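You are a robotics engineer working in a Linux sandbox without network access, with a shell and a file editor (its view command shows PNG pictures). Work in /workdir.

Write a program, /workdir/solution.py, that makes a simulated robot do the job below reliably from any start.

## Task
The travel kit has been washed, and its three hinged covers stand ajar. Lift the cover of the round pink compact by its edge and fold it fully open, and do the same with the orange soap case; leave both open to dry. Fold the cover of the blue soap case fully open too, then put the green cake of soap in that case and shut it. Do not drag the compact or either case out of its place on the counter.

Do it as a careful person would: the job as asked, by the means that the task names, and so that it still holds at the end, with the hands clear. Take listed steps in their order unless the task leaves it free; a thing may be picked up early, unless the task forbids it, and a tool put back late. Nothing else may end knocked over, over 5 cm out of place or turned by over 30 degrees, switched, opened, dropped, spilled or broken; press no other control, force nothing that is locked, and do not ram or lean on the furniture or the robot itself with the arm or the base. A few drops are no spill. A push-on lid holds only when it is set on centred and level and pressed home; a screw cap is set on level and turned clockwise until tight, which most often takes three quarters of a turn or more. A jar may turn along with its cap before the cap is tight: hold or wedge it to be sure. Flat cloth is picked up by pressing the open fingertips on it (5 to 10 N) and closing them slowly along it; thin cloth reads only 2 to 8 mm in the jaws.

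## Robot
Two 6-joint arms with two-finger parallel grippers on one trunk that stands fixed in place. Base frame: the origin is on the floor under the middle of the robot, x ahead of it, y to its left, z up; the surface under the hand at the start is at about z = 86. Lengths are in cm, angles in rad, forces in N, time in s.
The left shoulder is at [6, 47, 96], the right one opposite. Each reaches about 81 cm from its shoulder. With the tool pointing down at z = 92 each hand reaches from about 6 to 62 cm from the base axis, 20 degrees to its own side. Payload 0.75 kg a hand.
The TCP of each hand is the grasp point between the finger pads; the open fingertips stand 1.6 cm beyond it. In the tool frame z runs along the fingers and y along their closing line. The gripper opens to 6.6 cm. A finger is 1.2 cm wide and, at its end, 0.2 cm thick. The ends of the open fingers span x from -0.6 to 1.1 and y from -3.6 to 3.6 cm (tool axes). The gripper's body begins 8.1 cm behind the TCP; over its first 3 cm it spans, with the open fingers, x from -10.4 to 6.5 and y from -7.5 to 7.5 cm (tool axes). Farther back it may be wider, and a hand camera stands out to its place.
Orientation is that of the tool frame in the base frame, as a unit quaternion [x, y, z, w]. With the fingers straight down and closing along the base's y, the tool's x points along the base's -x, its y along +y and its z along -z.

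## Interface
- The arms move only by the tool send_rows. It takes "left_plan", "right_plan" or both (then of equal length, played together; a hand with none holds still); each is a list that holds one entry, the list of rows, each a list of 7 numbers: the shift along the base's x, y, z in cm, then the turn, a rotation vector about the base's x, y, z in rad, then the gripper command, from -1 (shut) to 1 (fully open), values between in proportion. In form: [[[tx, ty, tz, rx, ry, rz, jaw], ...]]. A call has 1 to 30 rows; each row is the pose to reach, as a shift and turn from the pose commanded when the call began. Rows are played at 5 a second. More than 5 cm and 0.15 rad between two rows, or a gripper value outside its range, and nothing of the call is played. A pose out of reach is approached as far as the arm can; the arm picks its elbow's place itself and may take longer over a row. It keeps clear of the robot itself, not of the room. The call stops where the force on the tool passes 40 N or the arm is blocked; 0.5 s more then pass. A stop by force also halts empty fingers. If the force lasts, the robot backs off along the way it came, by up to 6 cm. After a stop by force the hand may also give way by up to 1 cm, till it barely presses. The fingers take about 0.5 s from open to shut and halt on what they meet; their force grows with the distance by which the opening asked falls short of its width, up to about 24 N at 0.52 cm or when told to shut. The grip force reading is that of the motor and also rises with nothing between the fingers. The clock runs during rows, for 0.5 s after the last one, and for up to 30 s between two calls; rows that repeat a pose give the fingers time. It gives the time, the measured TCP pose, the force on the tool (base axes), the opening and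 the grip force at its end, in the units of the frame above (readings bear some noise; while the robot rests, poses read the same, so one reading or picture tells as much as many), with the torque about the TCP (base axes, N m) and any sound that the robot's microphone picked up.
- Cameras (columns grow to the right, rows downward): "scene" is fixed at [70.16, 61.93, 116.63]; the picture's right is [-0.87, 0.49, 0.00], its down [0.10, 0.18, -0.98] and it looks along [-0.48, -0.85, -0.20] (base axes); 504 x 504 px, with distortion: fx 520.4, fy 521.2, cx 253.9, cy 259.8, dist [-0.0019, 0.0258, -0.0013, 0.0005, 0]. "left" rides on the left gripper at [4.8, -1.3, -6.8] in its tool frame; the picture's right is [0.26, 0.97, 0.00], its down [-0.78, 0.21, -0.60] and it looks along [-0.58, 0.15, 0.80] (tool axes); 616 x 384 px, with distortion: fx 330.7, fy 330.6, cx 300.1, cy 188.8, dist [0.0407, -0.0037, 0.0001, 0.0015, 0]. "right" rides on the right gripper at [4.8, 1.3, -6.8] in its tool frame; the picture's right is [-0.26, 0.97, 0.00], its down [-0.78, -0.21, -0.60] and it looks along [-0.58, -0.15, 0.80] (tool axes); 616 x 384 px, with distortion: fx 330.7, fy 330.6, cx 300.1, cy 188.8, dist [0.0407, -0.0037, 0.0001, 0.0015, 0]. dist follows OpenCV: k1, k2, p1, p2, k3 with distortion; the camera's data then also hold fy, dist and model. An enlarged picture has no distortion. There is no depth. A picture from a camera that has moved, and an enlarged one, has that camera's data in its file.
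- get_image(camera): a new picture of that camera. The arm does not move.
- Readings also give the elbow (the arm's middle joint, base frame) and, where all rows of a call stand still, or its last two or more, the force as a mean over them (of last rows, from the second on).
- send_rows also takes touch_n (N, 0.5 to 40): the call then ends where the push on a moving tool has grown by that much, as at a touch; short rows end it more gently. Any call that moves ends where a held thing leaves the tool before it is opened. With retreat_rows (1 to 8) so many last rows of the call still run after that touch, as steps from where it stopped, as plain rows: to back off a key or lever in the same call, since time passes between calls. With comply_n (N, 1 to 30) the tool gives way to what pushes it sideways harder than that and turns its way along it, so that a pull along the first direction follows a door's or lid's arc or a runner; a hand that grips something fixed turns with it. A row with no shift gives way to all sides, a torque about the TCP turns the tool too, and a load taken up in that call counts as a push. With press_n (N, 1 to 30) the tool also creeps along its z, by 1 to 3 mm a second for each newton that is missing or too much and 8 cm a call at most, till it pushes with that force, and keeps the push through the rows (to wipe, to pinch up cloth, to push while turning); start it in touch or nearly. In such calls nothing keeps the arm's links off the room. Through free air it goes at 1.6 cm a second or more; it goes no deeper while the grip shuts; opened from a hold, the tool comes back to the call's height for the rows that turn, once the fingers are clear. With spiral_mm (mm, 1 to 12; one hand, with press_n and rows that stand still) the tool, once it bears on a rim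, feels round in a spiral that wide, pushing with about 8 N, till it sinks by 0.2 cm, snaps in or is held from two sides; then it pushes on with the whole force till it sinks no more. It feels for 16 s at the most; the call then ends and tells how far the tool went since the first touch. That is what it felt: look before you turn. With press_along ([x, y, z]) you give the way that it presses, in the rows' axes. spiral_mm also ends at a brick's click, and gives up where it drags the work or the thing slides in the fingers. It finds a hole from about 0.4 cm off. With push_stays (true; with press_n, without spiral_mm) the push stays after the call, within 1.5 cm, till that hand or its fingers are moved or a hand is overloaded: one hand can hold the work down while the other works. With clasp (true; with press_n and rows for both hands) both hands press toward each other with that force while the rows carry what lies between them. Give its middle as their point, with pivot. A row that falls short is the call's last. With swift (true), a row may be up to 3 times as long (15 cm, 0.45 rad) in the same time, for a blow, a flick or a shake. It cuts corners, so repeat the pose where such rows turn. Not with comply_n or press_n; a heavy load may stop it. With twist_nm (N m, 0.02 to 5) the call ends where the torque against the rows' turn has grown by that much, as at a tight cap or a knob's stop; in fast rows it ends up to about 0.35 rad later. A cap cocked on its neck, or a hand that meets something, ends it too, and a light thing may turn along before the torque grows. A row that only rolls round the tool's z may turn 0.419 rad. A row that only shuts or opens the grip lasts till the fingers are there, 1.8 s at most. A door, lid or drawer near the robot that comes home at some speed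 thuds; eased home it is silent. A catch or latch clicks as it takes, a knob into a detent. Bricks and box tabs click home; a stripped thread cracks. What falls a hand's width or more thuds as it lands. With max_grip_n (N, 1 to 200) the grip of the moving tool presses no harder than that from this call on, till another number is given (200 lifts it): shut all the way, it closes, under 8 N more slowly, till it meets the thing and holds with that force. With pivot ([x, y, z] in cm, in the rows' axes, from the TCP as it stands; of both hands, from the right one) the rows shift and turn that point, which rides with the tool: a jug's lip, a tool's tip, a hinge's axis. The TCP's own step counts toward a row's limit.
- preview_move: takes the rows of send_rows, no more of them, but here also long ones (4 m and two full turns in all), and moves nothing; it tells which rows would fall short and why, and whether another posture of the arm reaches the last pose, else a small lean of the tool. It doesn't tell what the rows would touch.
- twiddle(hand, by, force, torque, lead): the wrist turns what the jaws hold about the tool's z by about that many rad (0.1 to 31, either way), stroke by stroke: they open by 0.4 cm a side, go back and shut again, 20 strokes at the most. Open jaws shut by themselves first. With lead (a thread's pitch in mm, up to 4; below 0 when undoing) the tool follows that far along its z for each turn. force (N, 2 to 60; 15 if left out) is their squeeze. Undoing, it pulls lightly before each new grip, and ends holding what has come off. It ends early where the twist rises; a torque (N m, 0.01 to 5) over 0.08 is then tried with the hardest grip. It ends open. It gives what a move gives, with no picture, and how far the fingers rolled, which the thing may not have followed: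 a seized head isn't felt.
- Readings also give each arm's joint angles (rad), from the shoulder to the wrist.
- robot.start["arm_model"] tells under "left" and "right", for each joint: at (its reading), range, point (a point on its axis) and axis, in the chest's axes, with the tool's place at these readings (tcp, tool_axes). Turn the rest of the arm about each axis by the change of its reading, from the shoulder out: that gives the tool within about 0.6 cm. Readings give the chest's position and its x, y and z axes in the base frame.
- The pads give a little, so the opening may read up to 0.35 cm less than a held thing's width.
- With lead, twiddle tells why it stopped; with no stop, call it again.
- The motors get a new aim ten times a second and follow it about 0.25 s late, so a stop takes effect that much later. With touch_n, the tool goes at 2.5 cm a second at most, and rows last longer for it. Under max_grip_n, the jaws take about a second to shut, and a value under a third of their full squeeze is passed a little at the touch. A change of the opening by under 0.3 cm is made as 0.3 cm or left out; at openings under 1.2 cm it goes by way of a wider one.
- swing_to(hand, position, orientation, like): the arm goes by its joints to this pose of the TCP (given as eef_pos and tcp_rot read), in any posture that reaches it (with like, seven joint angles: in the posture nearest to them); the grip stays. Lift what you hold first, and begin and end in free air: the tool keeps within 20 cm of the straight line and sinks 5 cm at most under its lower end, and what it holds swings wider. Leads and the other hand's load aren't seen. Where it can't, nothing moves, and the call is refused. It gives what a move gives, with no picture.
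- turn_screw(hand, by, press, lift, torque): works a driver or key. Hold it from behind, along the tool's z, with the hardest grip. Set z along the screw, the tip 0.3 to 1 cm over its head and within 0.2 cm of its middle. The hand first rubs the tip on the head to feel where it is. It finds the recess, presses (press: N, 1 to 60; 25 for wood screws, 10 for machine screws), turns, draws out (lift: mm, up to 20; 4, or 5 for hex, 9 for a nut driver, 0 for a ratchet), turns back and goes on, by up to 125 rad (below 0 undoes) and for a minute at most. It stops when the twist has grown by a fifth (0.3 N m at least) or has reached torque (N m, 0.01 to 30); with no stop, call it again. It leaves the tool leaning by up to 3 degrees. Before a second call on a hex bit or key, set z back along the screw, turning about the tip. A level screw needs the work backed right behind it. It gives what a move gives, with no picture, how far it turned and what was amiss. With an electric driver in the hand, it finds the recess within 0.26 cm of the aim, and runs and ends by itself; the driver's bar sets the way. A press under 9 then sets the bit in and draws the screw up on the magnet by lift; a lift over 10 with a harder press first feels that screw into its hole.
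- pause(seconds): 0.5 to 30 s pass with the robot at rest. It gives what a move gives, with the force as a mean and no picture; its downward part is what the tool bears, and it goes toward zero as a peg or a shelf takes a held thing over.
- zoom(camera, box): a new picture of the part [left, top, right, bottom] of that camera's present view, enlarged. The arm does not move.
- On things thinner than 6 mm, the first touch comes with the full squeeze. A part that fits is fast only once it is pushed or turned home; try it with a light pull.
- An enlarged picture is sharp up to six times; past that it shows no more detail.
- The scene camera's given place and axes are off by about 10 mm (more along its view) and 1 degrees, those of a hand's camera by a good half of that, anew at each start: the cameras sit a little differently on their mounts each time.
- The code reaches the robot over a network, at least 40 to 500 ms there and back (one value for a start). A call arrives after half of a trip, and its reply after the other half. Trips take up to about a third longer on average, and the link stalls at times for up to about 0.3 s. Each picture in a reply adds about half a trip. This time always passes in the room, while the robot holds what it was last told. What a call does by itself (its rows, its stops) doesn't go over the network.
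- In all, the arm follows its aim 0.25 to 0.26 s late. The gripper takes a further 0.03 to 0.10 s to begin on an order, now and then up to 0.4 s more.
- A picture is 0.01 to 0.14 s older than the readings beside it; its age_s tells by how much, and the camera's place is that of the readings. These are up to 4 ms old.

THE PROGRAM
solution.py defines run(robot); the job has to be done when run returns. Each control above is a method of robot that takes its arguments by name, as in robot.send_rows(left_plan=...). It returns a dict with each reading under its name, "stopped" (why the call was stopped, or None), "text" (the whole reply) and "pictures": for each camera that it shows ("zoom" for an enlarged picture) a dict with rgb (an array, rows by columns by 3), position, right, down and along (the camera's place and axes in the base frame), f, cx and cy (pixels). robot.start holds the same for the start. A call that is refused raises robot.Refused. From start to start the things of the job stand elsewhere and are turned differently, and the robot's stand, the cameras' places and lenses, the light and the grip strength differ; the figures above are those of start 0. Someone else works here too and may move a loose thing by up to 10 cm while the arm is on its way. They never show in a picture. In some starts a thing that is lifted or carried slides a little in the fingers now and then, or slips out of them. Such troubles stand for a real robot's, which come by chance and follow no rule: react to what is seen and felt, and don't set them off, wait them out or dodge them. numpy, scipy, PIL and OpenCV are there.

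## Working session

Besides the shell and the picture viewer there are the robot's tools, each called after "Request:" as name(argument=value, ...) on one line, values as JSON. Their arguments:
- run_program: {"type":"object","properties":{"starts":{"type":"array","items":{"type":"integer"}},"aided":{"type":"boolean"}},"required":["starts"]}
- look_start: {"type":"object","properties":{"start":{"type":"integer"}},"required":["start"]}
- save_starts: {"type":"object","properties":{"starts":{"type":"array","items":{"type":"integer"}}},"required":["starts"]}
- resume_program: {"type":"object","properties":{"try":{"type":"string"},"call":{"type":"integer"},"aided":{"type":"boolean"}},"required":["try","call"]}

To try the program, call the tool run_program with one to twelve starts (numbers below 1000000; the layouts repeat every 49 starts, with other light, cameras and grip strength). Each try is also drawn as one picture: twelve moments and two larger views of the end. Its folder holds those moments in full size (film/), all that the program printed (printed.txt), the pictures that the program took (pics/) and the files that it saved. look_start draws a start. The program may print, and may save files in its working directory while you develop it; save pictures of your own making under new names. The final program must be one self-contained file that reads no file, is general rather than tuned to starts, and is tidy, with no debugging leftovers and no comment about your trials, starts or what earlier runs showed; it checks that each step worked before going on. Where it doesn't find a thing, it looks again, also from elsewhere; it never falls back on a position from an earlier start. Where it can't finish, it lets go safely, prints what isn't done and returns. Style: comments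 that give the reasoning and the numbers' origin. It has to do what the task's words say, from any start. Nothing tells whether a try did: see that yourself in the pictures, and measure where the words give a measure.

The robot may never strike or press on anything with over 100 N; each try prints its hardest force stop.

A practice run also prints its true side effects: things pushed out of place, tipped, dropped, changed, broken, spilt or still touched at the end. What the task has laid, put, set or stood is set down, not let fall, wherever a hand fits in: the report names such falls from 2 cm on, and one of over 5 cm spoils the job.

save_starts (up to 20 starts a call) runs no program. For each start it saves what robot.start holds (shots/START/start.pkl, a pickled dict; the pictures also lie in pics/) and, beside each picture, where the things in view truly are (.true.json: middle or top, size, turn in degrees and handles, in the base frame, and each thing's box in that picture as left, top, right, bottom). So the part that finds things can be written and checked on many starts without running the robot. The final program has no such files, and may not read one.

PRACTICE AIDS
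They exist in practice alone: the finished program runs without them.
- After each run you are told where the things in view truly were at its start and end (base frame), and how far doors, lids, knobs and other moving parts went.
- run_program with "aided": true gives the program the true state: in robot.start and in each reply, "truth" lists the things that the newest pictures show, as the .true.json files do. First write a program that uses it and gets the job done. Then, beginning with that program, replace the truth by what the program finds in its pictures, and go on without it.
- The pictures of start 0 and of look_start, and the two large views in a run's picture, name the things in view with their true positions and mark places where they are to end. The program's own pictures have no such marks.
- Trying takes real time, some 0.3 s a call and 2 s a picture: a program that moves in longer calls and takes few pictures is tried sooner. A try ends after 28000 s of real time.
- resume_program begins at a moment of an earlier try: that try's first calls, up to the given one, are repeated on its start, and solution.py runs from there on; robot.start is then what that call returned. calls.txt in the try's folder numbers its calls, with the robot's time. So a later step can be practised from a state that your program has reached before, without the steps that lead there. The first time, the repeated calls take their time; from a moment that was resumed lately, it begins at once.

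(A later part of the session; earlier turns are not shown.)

```bash
cd /workdir && sed -n 1080,1450p solution.py
```

```text
# ---------------------------------------------------------------- opening a cover
# The hinges are stiffer than the bases are heavy: a cover that is simply lifted tips its base.
# So one hand does both jobs. The shut fingers go in from the side; the lower one holds the base
# down by its rim, and the upper one lifts the cover by its edge as they spread. The hand rolls
# so that neither finger slides on what it touches, for a sliding finger would drag the base.


class Stroke(NamedTuple):
    """One spreading of the fingers, on the +y side of a thing's frame."""
    held: tuple  # where the lower finger presses on the base
    lifted: tuple  # where the upper finger meets the cover's edge, from the hinge in the cover's frame
    backs: tuple  # how far behind their tips the two fingers touch
    across: tuple  # and where: 0.5 in their middle, 1 at their edge nearest the hinge
    until: float  # the greatest cover angle (degrees)
    bearings: range  # from where the hand may come (degrees): 0 is the front, 90 the side
    cost: float = 0  # for planning: strokes off the middle shift the base, and short levers need more force
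    steady: float = 0  # up to this opening the hand does not roll
    overshoot: float = 0.3  # the fingers open this much past the hinge's stop, to cover errors of place


# A case takes two strokes: its slit is only wide enough near the front, and from there the fingers
# cannot spread all the way. There is a stroke for each side that a hand may have to come from. The
# figures come from the shapes: the shut fingers pass the slit with 3 mm to spare, the lower tip comes
# down inside the walls, the upper one keeps out of the crack at the hinge, and the gripper's wide
# rail stays as high over the counter as can be. In a second stroke from the front, the lower finger
# is braced against the wall, so the upper one may slide on the cover.
STROKES = {Case: [Stroke((-3.2, 0, 3.2), (-7.45, 0, 0.07), (1.2, 3.6), (0.5, 0.5), 62, range(0, 19, 6)),
                  Stroke((-3.0, 4.4, 3.2), (-6.55, 4.55, 0), (1.05, 2.85), (1, 0.55), 66, range(21, 54, 4), 0.25),
                  Stroke((-2.8, 4.6, 3.2), (-6.0, 4.85, 0), (0.95, 2.4), (1, 0.6), 66, range(53, 74, 4), 0.3),
                  Stroke((-2.6, 4.72, 3.2), (-5.6, 4.9, 0), (0.85, 2.0), (1, 0.65), 66, range(70, 106, 4), 0.3),
                  Stroke((-2.3, 4.8, 3.2), (-5.2, 4.95, 0), (0.85, 2.05), (1, 0.65), 66, range(94, 106, 4), 0.8),
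                  Stroke((-3.2, 0, 3.2), (-2, 0, 0), (2.9, 0), (0.5, 0.5), 180, range(0, 7, 6), steady=4.2),
                  Stroke((-3.2, 1.2, 3.2), (-2, 0, 0), (2.9, 0), (1, 0.5), 180, range(14, 57, 7), 0.1, steady=4.2),
                  Stroke((-1.9, 4.8, 3.2), (-4.3, 5, 0), (1.4, 3.4), (1, 1), 180, range(40, 125, 7), 0.3),
                  Stroke((-1.5, 4.8, 3.2), (-4.7, 5, 0), (1.3, 4.2), (1, 1), 180, range(54, 104, 7), 0.3),
                  Stroke((-0.8, 4.8, 3.2), (-4.5, 5, 0), (1.3, 4.0), (1, 1), 180, range(82, 118, 7), 0.6),
                  Stroke((-2.3, 4.8, 3.2), (-3.8, 5, 0), (1.4, 3.4), (1, 1), 180, range(54, 111, 7), 1.0),
                  Stroke((-2.3, 4.8, 3.2), (-3.6, 5, 0), (2.2, 3.2), (1, 1), 180, range(47, 62, 7), 1.0)],
           Compact: [Stroke((-1.1, 2.15, 1.0), (-4.1, 3.45, 0), (0, 2.6), (1, 1), 180, range(32, 100, 6), overshoot=0)]}
HALF_OPEN = 67 * DEG  # a case's first stroke ends just short of this
HOLD_DOWN = 13  # N on the base; with half of that, the fingers' taper squeezes it out from between them


@cache
def spread_poses(shape, stroke, flank, upper, bearing):
    """Poses (place, tool axes, opening, cover angle) of a stroke in the thing's frame. `flank` is
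    the side (+-y) that it works on and `upper` the finger (+-y) that lifts."""
    held = np.array(stroke.held) * [1, flank, 1]
    toward = np.array([-np.cos(bearing), flank * np.sin(bearing), 0.8])
    angles = np.arange(10, 170, 2) * DEG
    chords = np.array([shape.hinge + about_y(a) @ (np.array(stroke.lifted) * [1, flank, 1]) - held for a in angles])

    def contact(lifting, opening):
        high, low, _, outer = finger_section(stroke.backs[lifting])
        return np.array([(high + low) / 2 + (high - low) * (stroke.across[lifting] - 0.5) * upper * flank,
                         upper * (2 * lifting - 1) * (opening / 2 + outer), TIP - stroke.backs[lifting]])

    def pose(opening, angle):
        # The span between the fingers' contacts is the chord from the held place to the lifted one.
        span = contact(1, max(opening, stroke.steady)) - contact(0, max(opening, stroke.steady))
        reached = np.interp(np.linalg.norm(span), np.linalg.norm(chords, axis=1), angles)
        chord = np.array([np.interp(reached, angles, part) for part in chords.T])
        tool = axes(chord, toward) @ axes(span, -UP).T
        angle = reached if opening > stroke.steady or not stroke.steady else angle
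        place = held - tool @ contact(0, opening)
        # Where another part of the finger gets to the cover first, the cover is farther on.
        finger = both_fingers(FINGER, opening)[upper < 0] @ tool.T + place
        while angle < np.pi and from_cover(shape, finger, angle).min() < -0.05:
            angle += DEG
        return place, tool, opening, angle

    def poses(openings):
        found = [pose(0.0, 20 * DEG)]
        for opening in openings:
            found.append(pose(opening, found[-1][3]))
        return found

    # The gripper makes no step of under 0.3 cm, and reaches openings under 1.2 cm by way of a wider one.
    _, _, openings, results = zip(*poses(np.linspace(1.3, FULL_GAP, 15)))
    last = np.interp(min(stroke.until * DEG, shape.full_open), results, openings)
    last = min(last + stroke.overshoot * (stroke.until * DEG > shape.full_open), FULL_GAP)
    return poses(np.linspace(1.3, last, int((last - 1.3) / 0.36) + 1))


def opening_choices(thing, goal):
    """Strokes that fit under the cover as it stands, each from its widest opening that leaves a
    good slit (or else from shut), with their cost."""
    def slit(place, tool, opening, angle):
        fingers = np.vstack(both_fingers(FINGER, opening)) @ tool.T + place
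        return from_cover(thing.shape, fingers, thing.pose[3]).min() if angle < thing.pose[3] else 0.0

    for stroke in STROKES[thing.shape]:
        if stroke.until * DEG > thing.pose[3] + 15 * DEG:
            for flank, upper, bearing in product((1, -1), (1, -1), stroke.bearings):
                poses = spread_poses(thing.shape, stroke, flank, upper, bearing * DEG)
                if goal < thing.shape.full_open:
                    poses = poses[:3] + [pose for pose in poses[3:] if pose[3] < goal]
                while len(poses) > 3 and slit(*poses[1]) > 0.45:
                    poses = poses[1:]
                if slit(*poses[0]) > 0.15:
                    # After a case's first stroke the hand leaves the way it came, which takes least room.
                    place, tool, _, _ = poses[0 if stroke.until * DEG < HALF_OPEN else -1]
                    yield (shortfall(slit(*poses[0]), 0.6) + stroke.cost,
                           [backed_off(poses[0]), *poses, backed_off((place, tool, 0.0, poses[-1][3]))])


# ---------------------------------------------------------------- moving the soap
# The soap is gripped across its width. The hand may pitch freely about the closing line, which
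# lets it reach far; what it pitches or rolls between taking and leaving the soap tilts the soap.

GRIP_HEIGHT = 1.4  # high, so that the soap hangs low in the case; from 2 cm up its round top squeezes out
RELEASE_GAP = 5.55  # the soap's 5.2 and a little
CARRY_HEIGHT = 4.3  # of the soap's underside: over the rim, but low in case it slips out
RAKE_GAP = 2.0  # for pushing the soap; between fingertips so far apart it cannot turn away
FINGERTIPS = np.array([0.2, 0, TIP])


class Hold(NamedTuple):
    """A way to have the fingers across the soap, or across the case: tool axes in that frame."""
    cost: float
    pitch: float
    tool: np.ndarray
    wrist: float  # the last joint's angle


class Carry(NamedTuple):
    cost: float
    arm: Arm
    take: np.ndarray
    target: Thing
    leave: np.ndarray


def tips_at(height, tool):
    """The pose that has the fingertips, which are 1 cm wide, with their lower corner at this height."""
    return (height + 0.5 * abs(tool[2, 0])) * UP - tool @ FINGERTIPS, tool


def holds(arm, thing):
    """The ways in which an arm can get at the soap or into the case, and back out."""
    world, found = arm.world, []
    # On the soap, the fingers need room all the way as they shut, or they would take a wall with it.
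    height, openings, rolls = ((GRIP_HEIGHT, (FULL_GAP, 5.9, 5.2), [0]) if thing.shape is Soap
                               else (2.7, [RELEASE_GAP], range(-32, 33, 8)))
    for flip, pitch, roll in product((90, -90), range(-48, 49, 8), rolls):
        tool = about_y(roll * DEG) @ about_z(flip * DEG) @ about_y(np.pi - pitch * DEG)
        poses = thing.placed([tips_at(height, tool), backed_off(tips_at(height, tool))])
        postures = np.array([arm.joints(*pose) for pose in poses])
        cost = posture_cost(postures)
        room = np.min([arm.room(postures, opening, [world.soap, thing]) for opening in openings]) if cost < np.inf else 0
        if room > 0.3:
            # Slanting fingers get less deep into the case, which leaves the soap a longer fall.
            found.append(Hold(cost + 2 * shortfall(room, 2) + (pitch / 90) ** 2 + (roll / 18) ** 2, pitch, tool, postures[0, 5]))
    return found


def carries(arm, takes, target, leaves):
    """Pairs of holds. The soap may come down tilted by 16 degrees end to end. It turns the short
    way round, which must not lead past the wrist's stop."""
    return [Carry(take.cost + leave.cost + ((take.pitch - leave.pitch) / 25) ** 2, arm, take.tool, target, leave.tool)
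            for take in takes for leave in leaves if abs(take.pitch - leave.pitch) <= 16 and abs(take.wrist - leave.wrist) < 2.8]


def release_pose(target, soap, tool):
    """The lowest pose in which the held soap (points in the tool frame) can be let go: on the
    counter, or else with neither it nor the opened fingers touching the case."""
    soap = soap @ tool.T
    middle = (soap.min(0) + soap.max(0)) / 2
    if target.shape is Soap:
        return target.placed([(-np.r_[middle[:2], soap[:, 2].min()], tool)])[0]
    fingers = np.vstack(both_fingers(finger_points(np.arange(0, 5, 0.15), 3), RELEASE_GAP)) @ tool.T
    for height, aside in product(np.arange(1.6, 6, 0.1), (0, 0.15, -0.15, 0.3, -0.3)):
        place = np.array([aside, 0, height]) - middle
        if Case.base_distance(fingers + place - 0.25 * UP).min() > 0 and Case.base_distance(soap + place).min() > 0.1:
            break
    return target.placed([(place, tool)])[0]


def raised(place, tool, soap):
    """This pose lifted till the held soap is at the height for carrying."""
    return place + (COUNTER + CARRY_HEIGHT - (soap @ tool.T + place)[:, 2].min()) * UP, tool


def carry_route(arm, start, goal, soap):
    """Postures that carry the soap between two poses, round the open covers or else over them."""
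    swing = turn_vector(goal[1] @ start[1].T)
    along = unit((goal[0] - start[0]) * [1, 1, 0] + 1e-6)
    aside = np.cross(UP, along)
    detours = [[start[0] + side * aside, goal[0] + side * aside + past * along]
               for side in (4, -4, 8, -8, 12, -12) for past in (0, -5)]
    points = np.vstack([soap, hand_points(RELEASE_GAP)])
    for detour in [[], *detours, [start[0] + 7 * UP, goal[0] + 7 * UP]]:
        places = np.vstack([start[0], between([start[0], *detour, goal[0]], 2.0)])
        poses = [(place, turn(k / (len(places) - 1) * swing) @ start[1]) for k, place in enumerate(places)]
        postures = np.array([arm.joints(*pose) for pose in poses])
        if joint_margin(postures) > -0.05 and np.abs(np.diff(postures, axis=0)).max() < 0.8:
            rooms = np.array([arm.world.clearance(points @ tool.T + place, [arm.world.soap]) for place, tool in poses])
            if np.all(rooms > np.minimum(rooms[[0, -1]].min(0), 1.0) - 0.3):
                return postures
    return None


def first_workable(choices):
    """The first of these carries that has a route, with lookouts for measuring the soap and the target."""
    for carry in choices[:12]:
        arm, grip = carry.arm, tips_at(GRIP_HEIGHT, carry.take)
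        soap = (Soap.base - grip[0]) @ grip[1]
        start, goal = arm.world.soap.placed([grip])[0], release_pose(carry.target, soap, carry.leave)
        if carry_route(arm, raised(*start, soap), raised(*goal, soap), soap) is not None:
            lookouts = [arm.lookout(thing, arm.joints(*backed_off(pose)), FULL_GAP)[1]
                        for thing, pose in ((arm.world.soap, start), (carry.target, goal))]
            if all(lookout is not None for lookout in lookouts):
                return carry, *lookouts
    return None


def cheapest(choices):
    return min((choice.cost for choice in choices), default=np.inf)


def plan_soap(world, arms, into_case, slack):
    """A carry of the soap into the blue case; or, if that is not yet wanted or costs over `slack` more
    than it need, to a spot on the counter from which it is easier: nearer the other arm, lying another
    way or clear of a cover. Gives None if no hand can take the soap."""
    def best_carry(takes, target, leaves, limit=np.inf):
        pairs = [carry for arm in arms for carry in carries(arm, takes[arm], target, leaves[arm]) if carry.cost < limit]
        return first_workable(sorted(pairs, key=lambda carry: carry.cost))

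    takes = {arm: holds(arm, world.soap) for arm in arms}
    with world.blue.supposed_open(Case.full_open):
        leaves = {arm: holds(arm, world.blue) for arm in arms}
    least = min(map(cheapest, leaves.values()))
    direct = best_carry(takes, world.blue, leaves) if into_case else None
    if direct and direct[0].cost < least + slack:
        return direct
    if not any(takes.values()):
        return None
    spots = sorted(product(range(22, 46, 4), range(-16, 17, 4)), key=lambda spot: np.linalg.norm(spot - world.soap.pose[:2]))
    for spot, heading in product(spots, np.arange(0, 180, 30) * DEG):
        with world.blue.supposed_open(Case.full_open), world.soap.supposed_at(np.r_[spot, heading, 0]):
            if min(world.clearance(Soap.base * [0, 0, 1] + [*spot, COUNTER], [world.soap])) < 7:
                continue
            target, there = copy(world.soap), {arm: holds(arm, world.soap) for arm in arms}
            easy = best_carry(there, world.blue, leaves, least + slack / 2)
        plan = easy and best_carry(takes, target, there, min(map(cheapest, takes.values())) + 2.5 * slack)
        if plan:
            return plan
    return direct


def awkwardness(arms, soap):
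    return min(cheapest(holds(arm, soap)) for arm in arms)


def rakes(way):
    """Tool axes that have the fingers side by side across this heading, with their cost."""
    for flip, pitch, roll in product((0, np.pi), range(-48, 49, 16), range(-45, 46, 15)):
        tool = about_z(way) @ turn([roll * DEG, 0, 0]) @ about_y(np.pi - pitch * DEG) @ about_z(flip)
        yield (roll / 40) ** 2 + (min(pitch, 0) / 40) ** 2, tool


def raking(places, tool):
    """The stroke that goes through these places, and ends by drawing back one step."""
    stroke = [(place, tool, RAKE_GAP, None) for place in places]
    return [backed_off(stroke[0]), *stroke, stroke[-2], backed_off(stroke[-2])]


def slides(thing, way, distance, height):
    """Strokes that slide a thing this far, pushing on its side at this height, with their cost.
    `way` is a heading in the thing's frame."""
    (origin, heading), step = thing.frame(), about_z(way)[:, 0]
    for awkward, tool in rakes(way):
        hand, place = (hand_points(RAKE_GAP) @ tool.T) @ heading.T + origin, tips_at(height, tool)[0]
        while thing.distance(hand + heading @ place).min() < 0:
            place = place - 0.2 * step
        poses = raking([place - step, *np.linspace(place, place + distance * step, int(distance) + 1)], tool)
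        if thing.distance(hand + heading @ poses[0][0]).min() > 0.8:
            yield awkward, poses


def shoving_choices(arms, soap):
    """Pushes that slide the soap lengthwise or sideways to where it can be taken, with their cost."""
    world, (origin, heading) = arms[0].world, soap.frame()
    for way, distance in product(np.arange(4) * np.pi / 2, (4, 7, 10)):
        shifts = np.outer(np.arange(distance + 1), about_z(way)[:, 0])
        rooms = [min(world.clearance((Soap.base + shift) @ heading.T + origin, [soap])) for shift in shifts]
        rub = min(rooms[0], 0.5) - min(rooms)  # how far the soap would push what it slides along
        with soap.supposed_at(soap.pose + np.r_[heading[:2] @ shifts[-1], 0, 0]):
            cost = awkwardness(arms, soap) + 5 * max(rub, 0) + 0.05 * distance
        if rub <= 0.5 and cost < np.inf:
            yield from ((cost + awkward, poses) for awkward, poses in slides(soap, way, distance, 0.8))


def brushing_choices(case, spot, across):
    """Sweeps at the height of the case's rim that lay the soap flat, in the case's frame. Soap that leans
    on the case goes in if its middle is within the walls, and else off; elsewhere it is pushed over."""
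    origin, heading = case.frame()
    spot = (spot - origin) @ heading * [1, 1, 0]
    out = spot - np.clip(spot, [0, -1.6, 0], [0, 1.6, 0])  # from the line that has the walls 3.2 cm off
    beyond, out = np.linalg.norm(out) - 3.2, unit(out)
    wall = spot - beyond * out
    sweeps = ([(wall, -out, 0)] if beyond < 0 else [(wall, out, 7)] if beyond < 4
              else [(spot, side * across @ heading, 4) for side in (1, -1)])
    for middle, way, past in sweeps:
        for awkward, tool in rakes(np.arctan2(way[1], way[0])):
            hand = hand_points(RAKE_GAP) @ tool.T
            level = middle - tool @ FINGERTIPS * [1, 1, 0] + (3.6 - hand[:, 2].min()) * UP
            poses = raking(level + np.outer(np.arange(-4, past + 1), way), tool)
            if all(from_cover(Case, hand + place, case.pose[3]).min() > 1 for place, *_ in poses):
                yield awkward, poses


# ---------------------------------------------------------------- shutting a cover
# With the soap in it, the base stays put under a push that is square to the cover; a push down on
# a cover that leans back would slide it. So a finger first gets behind the cover and brings it
# over, and then the shut fingers press it home from above.

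BROUGHT_OVER = 55 * DEG
# Places on the cover's outer face for the fingertip, from the hinge and 1 cm or more from its edges.
SPOTS = np.array([(-5.6, 0, 1.1), (-5, 3.3, 1.1), (-5, -3.3, 1.1), (-5.9, 3.7, 1.1), (-5.9, -3.7, 1.1)])
STANDOFF = 1.0  # the finger comes and goes this far from the cover


def push_poses(tool, opening, spot, start, until):
    """A stroke in which a finger, its tip over `spot` on the cover, pushes it without sliding on
    it. Gives how squarely it pushes (a cosine), or None if it would slip off or the hand would touch."""
    def outward(angle):
        return about_y(angle if until else angle / 2) @ UP  # past upright, a push from above will do

    fingers, finger = both_fingers(FINGER, opening), np.sign(tool[:, 1] @ outward(start))
    pushing = (fingers[int(finger < 0)] if opening else np.vstack(fingers)) @ tool.T
    place = Case.hinge + about_y(start) @ spot - tool @ (FINGERTIPS + [0, finger * opening / 2, 0]) + 3 * outward(start)
    angles = np.linspace(start, until, int((start - until) / (12 * DEG)) + 2)
    poses, square = [], 1.0
    for angle in angles:
        for _ in range(3 if poses else 6):
            gaps = from_cover(Case, pushing + place, angle)
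            place = place - gaps.min() * outward(angle)
        square = min(square, from_cover(Case, pushing + place + STANDOFF * outward(angle), angle).min() / STANDOFF)
        if abs(gaps.min()) > 0.1 or square < 0.7:
            return None
        poses.append((place, tool, opening, angle))
        lever = pushing[gaps.argmin()] + place - Case.hinge
        place = place + about_y(angles[1] - angles[0]) @ lever - lever
    first, last = [(place + STANDOFF * outward(angle), tool, opening, angle) for place, _, _, angle in (poses[0], poses[-1])]
    hand = hand_points(opening) @ tool.T
    for place, _, _, angle in [backed_off(end, share * APPROACH) for end in (first, last) for share in (0, 0.25, 0.5, 1)]:
        if min(from_cover(Case, hand + place, angle).min(), Case.base_distance(hand + place).min()) < 0.7:
            return None
    if min(Case.base_distance(hand + place).min() for place, *_ in poses) < 0.5:
        return None
    return square, [backed_off(first), first, *poses, last, backed_off(last)]


def shutting_choices(arms, thing):
    """Pushes on the cover as it stands, the handiest first, with their cost."""
    start = thing.pose[3]
    until, openings, spots = (BROUGHT_OVER, (0, FULL_GAP), SPOTS) if start > BROUGHT_OVER + 25 * DEG else (0, [0], SPOTS[:1])
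    middle, tools = Case.hinge + about_y(start) @ SPOTS[0], []
    for heading, pitch, roll in product(range(0, 360, 6), (15, 25, 35, 43, 51, 57, 62, 66, 69, 72, 76, 80), (-20, 0, 20, 160, 180, 200)):
        along = about_z(heading * DEG) @ about_y(np.pi - pitch * DEG) @ UP
        # The fingers close across the cover to hook it, and level to press it.
        tool = np.roll(axes(along, about_y(start) @ UP if until else np.cross(UP, along)), -1, 1) @ about_z((roll + 90) * DEG)
        for arm in arms:
            q = arm.joints(*thing.placed([(middle - 3 * along, tool)])[0])
            if joint_margin(q) > 0:
                tools.append((posture_cost(q) + 3 * shortfall(min(arm.room([q], 0.0, [thing])), SAFE_ROOM + 1), tool))
    for (_, tool), opening, spot in product(sorted(tools, key=lambda entry: entry[0]), openings, spots):
        found = push_poses(tool, opening, spot, start, until)
        if found:  # a push off the middle tends to turn the base
            yield 3 * (1 - found[0]) + 0.1 * abs(spot[1]), found[1]
```

```bash
cd /workdir && sed -n 1450,1810p solution.py
```

```text
            yield 3 * (1 - found[0]) + 0.1 * abs(spot[1]), found[1]


# ---------------------------------------------------------------- the job

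NEAR_ENOUGH = 5 * DEG  # a cover's angle is measured to about 1.5 degrees
PRESS_FORCES = (9, 16, 23, 29, 35)  # N, tried in turn till the catch clicks; a catch takes up to about 25
IN_PLACE = 2.3  # the strokes shift a case by up to 1.5 cm, and its first place is known to 0.8 cm
SOAP_GRIP = 15  # N
ATTEMPTS = 8
# Spots to look at (ahead, and to the arm's own side), so that the counter within reach shows twice.
OVERVIEW = ((48, 28), (48, 12), (28, 0), (32, 20))


class Job:
    def __init__(self, robot):
        self.world = World()
        self.arms = [Arm(robot, self.world, side) for side in SIDES]
        self.working = self.arms[0]
        self.view = None  # the last picture from a lookout
        self.around = []  # the last pictures round a place where a thing was sought
        self.blue_home = None  # where the blue case stood at first
        self.lookouts = {}  # for each thing, the arm and posture from which its cover was last measured

    def take(self, arm):
        """Let this arm work; the other one gets out of its way."""
        if self.working is not arm:
            self.working.park()
        self.working = arm

    def overview(self, distance=44, swing=0.0):
        """Pictures of the counter from each hand."""
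        views = []
        for arm in self.arms:
            self.take(arm)
            views += arm.views_of([(np.array([x, -SIDES[arm.side] * y, COUNTER]), distance, swing) for x, y in OVERVIEW])
        return views

    def survey(self):
        """Calibrate the cameras and find all four things."""
        for arm in self.arms:
            arm.park()
        views = self.overview()
        for side in SIDES:
            any(self.world.learn_mount(view) for view in views if view.side == side)
        for thing in self.world.things:
            for swing in (0.5, -0.5, None):
                if self.world.find(views, thing):
                    break
                if swing is None:
                    raise GiveUp(f"{thing.name} is nowhere to be seen")
                views += self.overview(38, swing)
        self.blue_home = self.world.blue.frame()[0]

    def locate(self, thing):
        """Look for a thing afresh: round its last place, then all over the counter."""
        self.around, last = [], thing.frame()[0]
        for arm in sorted(self.arms, key=lambda arm: arm is not self.working):
            self.take(arm)
            self.around += arm.views_of([(last, 40, 0), (last, 33, 0.5), (last, 33, -0.5)])
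            if self.world.find(self.around, thing):
                return
        if not self.world.find(self.around + self.overview(), thing):
            raise GiveUp(f"{thing.name} is nowhere to be seen")

    def measure(self, arm, thing, lookout, touched=False):
        """Measure a thing from close by. Tells whether it is about as it was believed to be. Once it
        was touched, its cover may stand at any angle."""
        believed = thing.pose
        self.take(arm)
        arm.travel(lookout)
        arm.set_opening(FULL_GAP)
        self.view = arm.look()
        if (touched or not self.world.track(self.view, thing, GOOD_FIT)) and not self.world.find([self.view], thing):
            self.locate(thing)
            self.take(arm)
            arm.travel(lookout)
        return np.all(np.abs(thing.pose - believed) < [1.5, 1.5, 6 * DEG, 2.5 * DEG])

    def reach_for(self, arm, thing, lookout, poses):
        """Measure a thing and bring the hand to the first of these poses in its frame. Tells whether
        the thing is still there, so that the hand may go on."""
        for _ in range(2):
            if not self.measure(arm, thing, lookout):
                return False
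            place, tool, opening, _ = thing.placed(poses)[0]
            arm.set_opening(opening)
            arm.travel(arm.joints(place, tool), pace=2)
            # This closest picture counts most. If the fingers hide too much, a second look from
            # the lookout has to do for showing that nobody moved the thing.
            self.world.loosen(thing, NEW_SPREAD / 12)
            if self.world.track(arm.look(), thing, least_seen=0.15):
                break
        return True

    def spread(self, arm, poses):
        """Put the fingers in under a cover and spread them."""
        place, tool, _, _ = poses[1]
        arm.line(place - 1.5 * tool[:, 2] + 0.15 * UP, tool)
        arm.settle()
        arm.line(place + 0.15 * UP, tool, pace=0.7)
        sunk = 0.2  # what finger and rim give under the load; the readings correct it
        for _ in range(2):
            arm.follow([arm.leaning(place - sunk * UP, tool, HOLD_DOWN)], pace=1.5, touching=True)
            sunk = place[2] - arm.pose()[0][2]
        if sunk > 0.9:
            raise Blocked("the lower finger does not meet the base")
        # The fingers step half-way through each step of the hand. Joints stick and jump in a
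        # pause, so only the last steps go singly, to feel for the hinge's stop.
        steps = [(arm.leaning(place - sunk * UP, tool, HOLD_DOWN), opening) for place, tool, opening, _ in poses[1:-1]]
        path = between([q for q, _ in steps], parts=2)
        openings = np.repeat([opening for _, opening in steps], 2)[1:-1].tolist()
        done = 0
        for step in range(max(len(steps) - 3, 1), len(steps)):
            arm.follow(path[done:2 * step], openings=openings[done:2 * step], touching=True)
            done, (place, tool, opening, _) = 2 * step, poses[step + 1]
            if arm.gap < opening - 0.25:
                break
        # The lower finger lets go of the base before the fingers shut, or it would drag it along.
        arm.follow([arm.joints(place + (0.1 - sunk) * UP, tool)], openings=[arm.gap - 0.4], touching=True)
        arm.set_opening(0)
        place, tool, _, _ = poses[-1]
        arm.line(place + 0.1 * UP, tool)

    def push(self, arm, poses):
        """Push a thing along, or a cover toward shut. A cover that gets there is pressed home."""
        _, (place, tool, _, _), *stroke, clear, away = poses
        arm.line(place, tool)
        arm.follow([arm.joints(place, tool) for place, tool, _, _ in stroke], pace=0.5, touching=True)
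        place, _, _, angle = stroke[-1]
        for force in PRESS_FORCES if angle == 0 else ():
            arm.follow([arm.leaning(place - 0.2 * UP, tool, force)], pace=0.5, hold=2, touching=True)
            if arm.clicked:
                break
        arm.line(*clear[:2], pace=0.7)
        arm.line(*away[:2])

    def stands_at(self, thing, goal):
        if goal:  # only a stroke against the hinge's stop ends at an exact angle
            return thing.pose[3] > goal - (NEAR_ENOUGH if goal == thing.shape.full_open else 15 * DEG)
        # A cover that only rests on its catch stands 2.5 degrees open: the click tells better.
        return thing.pose[3] < (NEAR_ENOUGH if any(arm.clicked for arm in self.arms) else 1 * DEG)

    def move_cover(self, thing, goal):
        """Work on a cover, stroke by stroke, till it is seen to stand at this angle."""
        for _ in range(ATTEMPTS):
            if self.stands_at(thing, goal):
                return
            choices = opening_choices(thing, goal) if goal else islice(shutting_choices(self.arms, thing), 300)
            arm, lookout, poses = best_plan(self.arms, thing, choices)
            self.lookouts[thing] = arm, lookout
            if self.reach_for(arm, thing, lookout, poses):
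                arm.clicked = False
                try:
                    (self.spread if goal else self.push)(arm, thing.placed(poses))
                except Blocked:
                    arm.withdraw(0)
                self.world.reset(thing, [*thing.pose[:3], min(poses[-1][3], thing.shape.full_open)])
                self.measure(arm, thing, lookout, touched=True)
        if not self.stands_at(thing, goal):
            raise GiveUp(f"the cover of {thing.name} stays at {thing.pose[3] / DEG:.0f} degrees")

    def lift_blue_early(self):
        """The first stroke on the blue cover needs the hand low beside the case. Where the other covers
        will stand in its way once open, it is done now; that cover is still folded open in its turn."""
        compact, orange, blue, _ = self.world.things
        now, _ = weigh(self.arms, blue, opening_choices(blue, HALF_OPEN))
        with compact.supposed_open(self.world.free_angle(compact)), orange.supposed_open(self.world.free_angle(orange)):
            later, _ = weigh(self.arms, blue, opening_choices(blue, HALF_OPEN))
        if later > now + 5:  # about the cost of having only half a centimetre of room
            self.move_cover(blue, HALF_OPEN)

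    def open_cover(self, thing):
        """Fold a cover fully open, or for now as far as it keeps out of the blue cover's way."""
        self.move_cover(thing, self.world.free_angle(thing))

    def leave_open(self):
        """Make sure that the two covers stand fully open in the end."""
        for thing in self.world.things[:2]:
            if thing in self.lookouts:
                arm, lookout = self.lookouts[thing]
                self.world.loosen(thing, NEW_SPREAD / 5)
                self.measure(arm, thing, lookout)
            self.move_cover(thing, thing.shape.full_open)

    def soap_in_hand(self, arm, grip):
        """Where the soap truly sits in the hand (the TCP's pose in its frame), from a picture."""
        view, (place, tool) = arm.look(), arm.pose()
        heading = tool @ grip[1].T
        spread = np.zeros((7, 7))
        spread[:3, :3] = tool @ np.diag([0.7, 0.15, 0.5]) ** 2 @ tool.T
        spread[3:6, 3:6] = tool @ np.diag(np.array([3, 8, 2]) * DEG) ** 2 @ tool.T
        spread[6, 6] = 1
        origin = place - heading @ grip[0]
        fit = Fit(view, self.world.soap, origin, heading, 0, spread)
        heading = turn(fit.change[3:6]) @ heading
        return (place - origin - fit.change[:3]) @ heading, heading.T @ tool

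    def carry(self, carry):
        """From just before the soap: take it, carry it low to its target and set it down."""
        arm, grip = carry.arm, tips_at(GRIP_HEIGHT, carry.take)
        (place, tool), = self.world.soap.placed([grip])
        arm.line(place - 2 * tool[:, 2], tool)
        arm.settle()
        arm.line(place, tool, pace=0.7)
        arm.settle()
        arm.set_opening(0, max_grip_n=SOAP_GRIP)
        if not 4.6 < arm.gap < 5.3:  # the soap alone reads 5.1; with a case's wall it reads 5.4
            raise Blocked("the fingers did not close on the soap's width")
        soap = (Soap.base - grip[0]) @ grip[1]
        start = raised(place, tool, soap)
        route = carry_route(arm, start, raised(*release_pose(carry.target, soap, carry.leave), soap), soap)
        if route is None:
            raise Blocked("there is no way for the soap")
        arm.line(*start)
        arm.follow(route, pace=2)
        grip = self.soap_in_hand(arm, grip)
        place, tool = release_pose(carry.target, (Soap.base - grip[0]) @ grip[1], carry.leave)
        arm.line(place + UP, tool, pace=0.7)
        arm.settle()
        if carry.target.shape is Case:
            self.let_into_case(arm, place, tool)
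        else:
            arm.line(place, tool, pace=0.5)
        arm.withdraw(FULL_GAP)

    def let_into_case(self, arm, place, tool):
        """Let the soap go as low in the case as the fingers can open. Fingers that bear on the walls
        would lift the case, so they close a little again before they rise."""
        for higher in (0, 0.35, 0.7, 1.2):
            arm.line(place + higher * UP, tool, pace=0.5)
            arm.set_opening(RELEASE_GAP)
            let_go = arm.gap > RELEASE_GAP - 0.1
            arm.set_opening(arm.gap - 0.4)
            if let_go:
                arm.line(place + (higher + 2) * UP, tool)
                arm.set_opening(FULL_GAP)
                if arm.gap > FULL_GAP - 0.2:
                    return

    def rake(self, pushed, thing, choices):
        """Push something by the best of these strokes, which are given in a thing's frame."""
        arm, lookout, poses = best_plan(self.arms, thing, choices)
        if self.reach_for(arm, thing, lookout, poses):
            try:
                self.push(arm, thing.placed(poses))
            except Blocked:
                arm.withdraw(0)
            self.world.reset(pushed, [*arm.pose()[0][:2], *pushed.pose[2:]])

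    def find_soap(self):
        """Look for the soap, and tell whether it lies flat. After a slip it may lean on the case or
        stand on its edge instead, and is then brushed down."""
        soap, blue = self.world.soap, self.world.blue
        try:
            self.locate(soap)
            return True
        except GiveUp:
            patch = self.world.green_patch(self.around)
            if patch is None:
                raise
        self.world.reset(soap, [*patch[0][:2], *soap.pose[2:]])
        self.rake(soap, blue, brushing_choices(blue, *patch))
        return False

    def move_soap(self, into_case, slack=1.2):
        """One try at carrying the soap. Tells whether it is then seen in the case."""
        soap, blue = self.world.soap, self.world.blue
        plan = plan_soap(self.world, self.arms, into_case, slack)
        if plan is None:
            self.rake(soap, soap, shoving_choices(self.arms, soap))
            self.locate(soap)
            return False
        carry, lookout, beside = plan
        arm, grip = carry.arm, backed_off((*tips_at(GRIP_HEIGHT, carry.take), FULL_GAP, 0))
        if carry.target is blue and not self.measure(arm, blue, beside):
            return False
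        if not self.reach_for(arm, soap, lookout, [grip]):
            return False
        try:
            self.carry(carry)
            self.world.reset(soap, [*carry.target.pose[:3], 0])
        except Blocked:
            self.world.reset(soap, [*arm.pose()[0][:2], *soap.pose[2:]])
            arm.withdraw(FULL_GAP)
        for _ in range(ATTEMPTS // 2):
            if carry.target is blue:
                self.measure(arm, blue, beside, touched=True)
                if self.world.soap_in_case(self.view):
                    return True
            if self.find_soap():
                return False
        raise GiveUp("the soap does not come to lie flat")

    def open_blue(self):
        """Fold the blue cover open. Where it would come to hang over the soap, that is moved away first."""
        for _ in range(ATTEMPTS):
            now = awkwardness(self.arms, self.world.soap)
            with self.world.blue.supposed_open(Case.full_open):
                if awkwardness(self.arms, self.world.soap) <= now + 2:
                    break
            self.move_soap(into_case=False)
        self.move_cover(self.world.blue, Case.full_open)

    def put_soap_in(self):
        if not any(self.move_soap(True, 1.2 + 0.6 * attempt) for attempt in range(ATTEMPTS)):
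            raise GiveUp("the soap does not get into the case")
        self.world.things.remove(self.world.soap)  # it goes with the case now

    def put_blue_back(self):
        """Soap that slips can knock the blue case aside. Once shut, it is then slid back to its place,
        along one of its edges at a time."""
        blue = self.world.blue
        for pushes_left in range(ATTEMPTS // 2, -1, -1):
            origin, heading = blue.frame()
            off = (self.blue_home - origin) @ heading
            if np.linalg.norm(off) < IN_PLACE:
                return
            if not pushes_left:
                raise GiveUp("the blue case stays out of its place")
            way = np.round(np.arctan2(off[1], off[0]) / (90 * DEG)) * 90 * DEG
            self.rake(blue, blue, slides(blue, way, np.abs(off).max(), 2.2))  # over the rim of a flat tray
            self.world.reset(blue, [*self.blue_home[:2], *blue.pose[2:]])
            self.locate(blue)
            self.move_cover(blue, 0)

    def rest(self):
        """Draw the working arm back. Each move on a thing has let go of it by now, blocked or not."""
        with suppress(Blocked):
            self.working.park()

    def persist(self, step):
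        """Do a step. It goes by what it sees, so it can be begun again if a move on the way is blocked."""
        for _ in range(2):
            with suppress(Blocked):
                return step()
            self.rest()
        return step()


def run(robot):
    job = Job(robot)
    world = job.world
    steps = [("finding the things", job.survey),
             ("making room for the blue cover", job.lift_blue_early),
             ("opening the compact", partial(job.open_cover, world.compact)),
             ("opening the orange case", partial(job.open_cover, world.orange)),
             ("opening the blue case", job.open_blue),
             ("putting the soap in", job.put_soap_in),
             ("shutting the blue case", partial(job.move_cover, world.blue, 0)),
             ("checking the open covers", job.leave_open),
             ("checking the blue case's place", job.put_blue_back)]
    try:
        while steps:
            job.persist(steps[0][1])
            steps.pop(0)
    except (GiveUp, Blocked) as trouble:
        print(f"Stopped: {trouble}. Not done: {', '.join(name for name, _ in steps)}.")
    job.rest()
```

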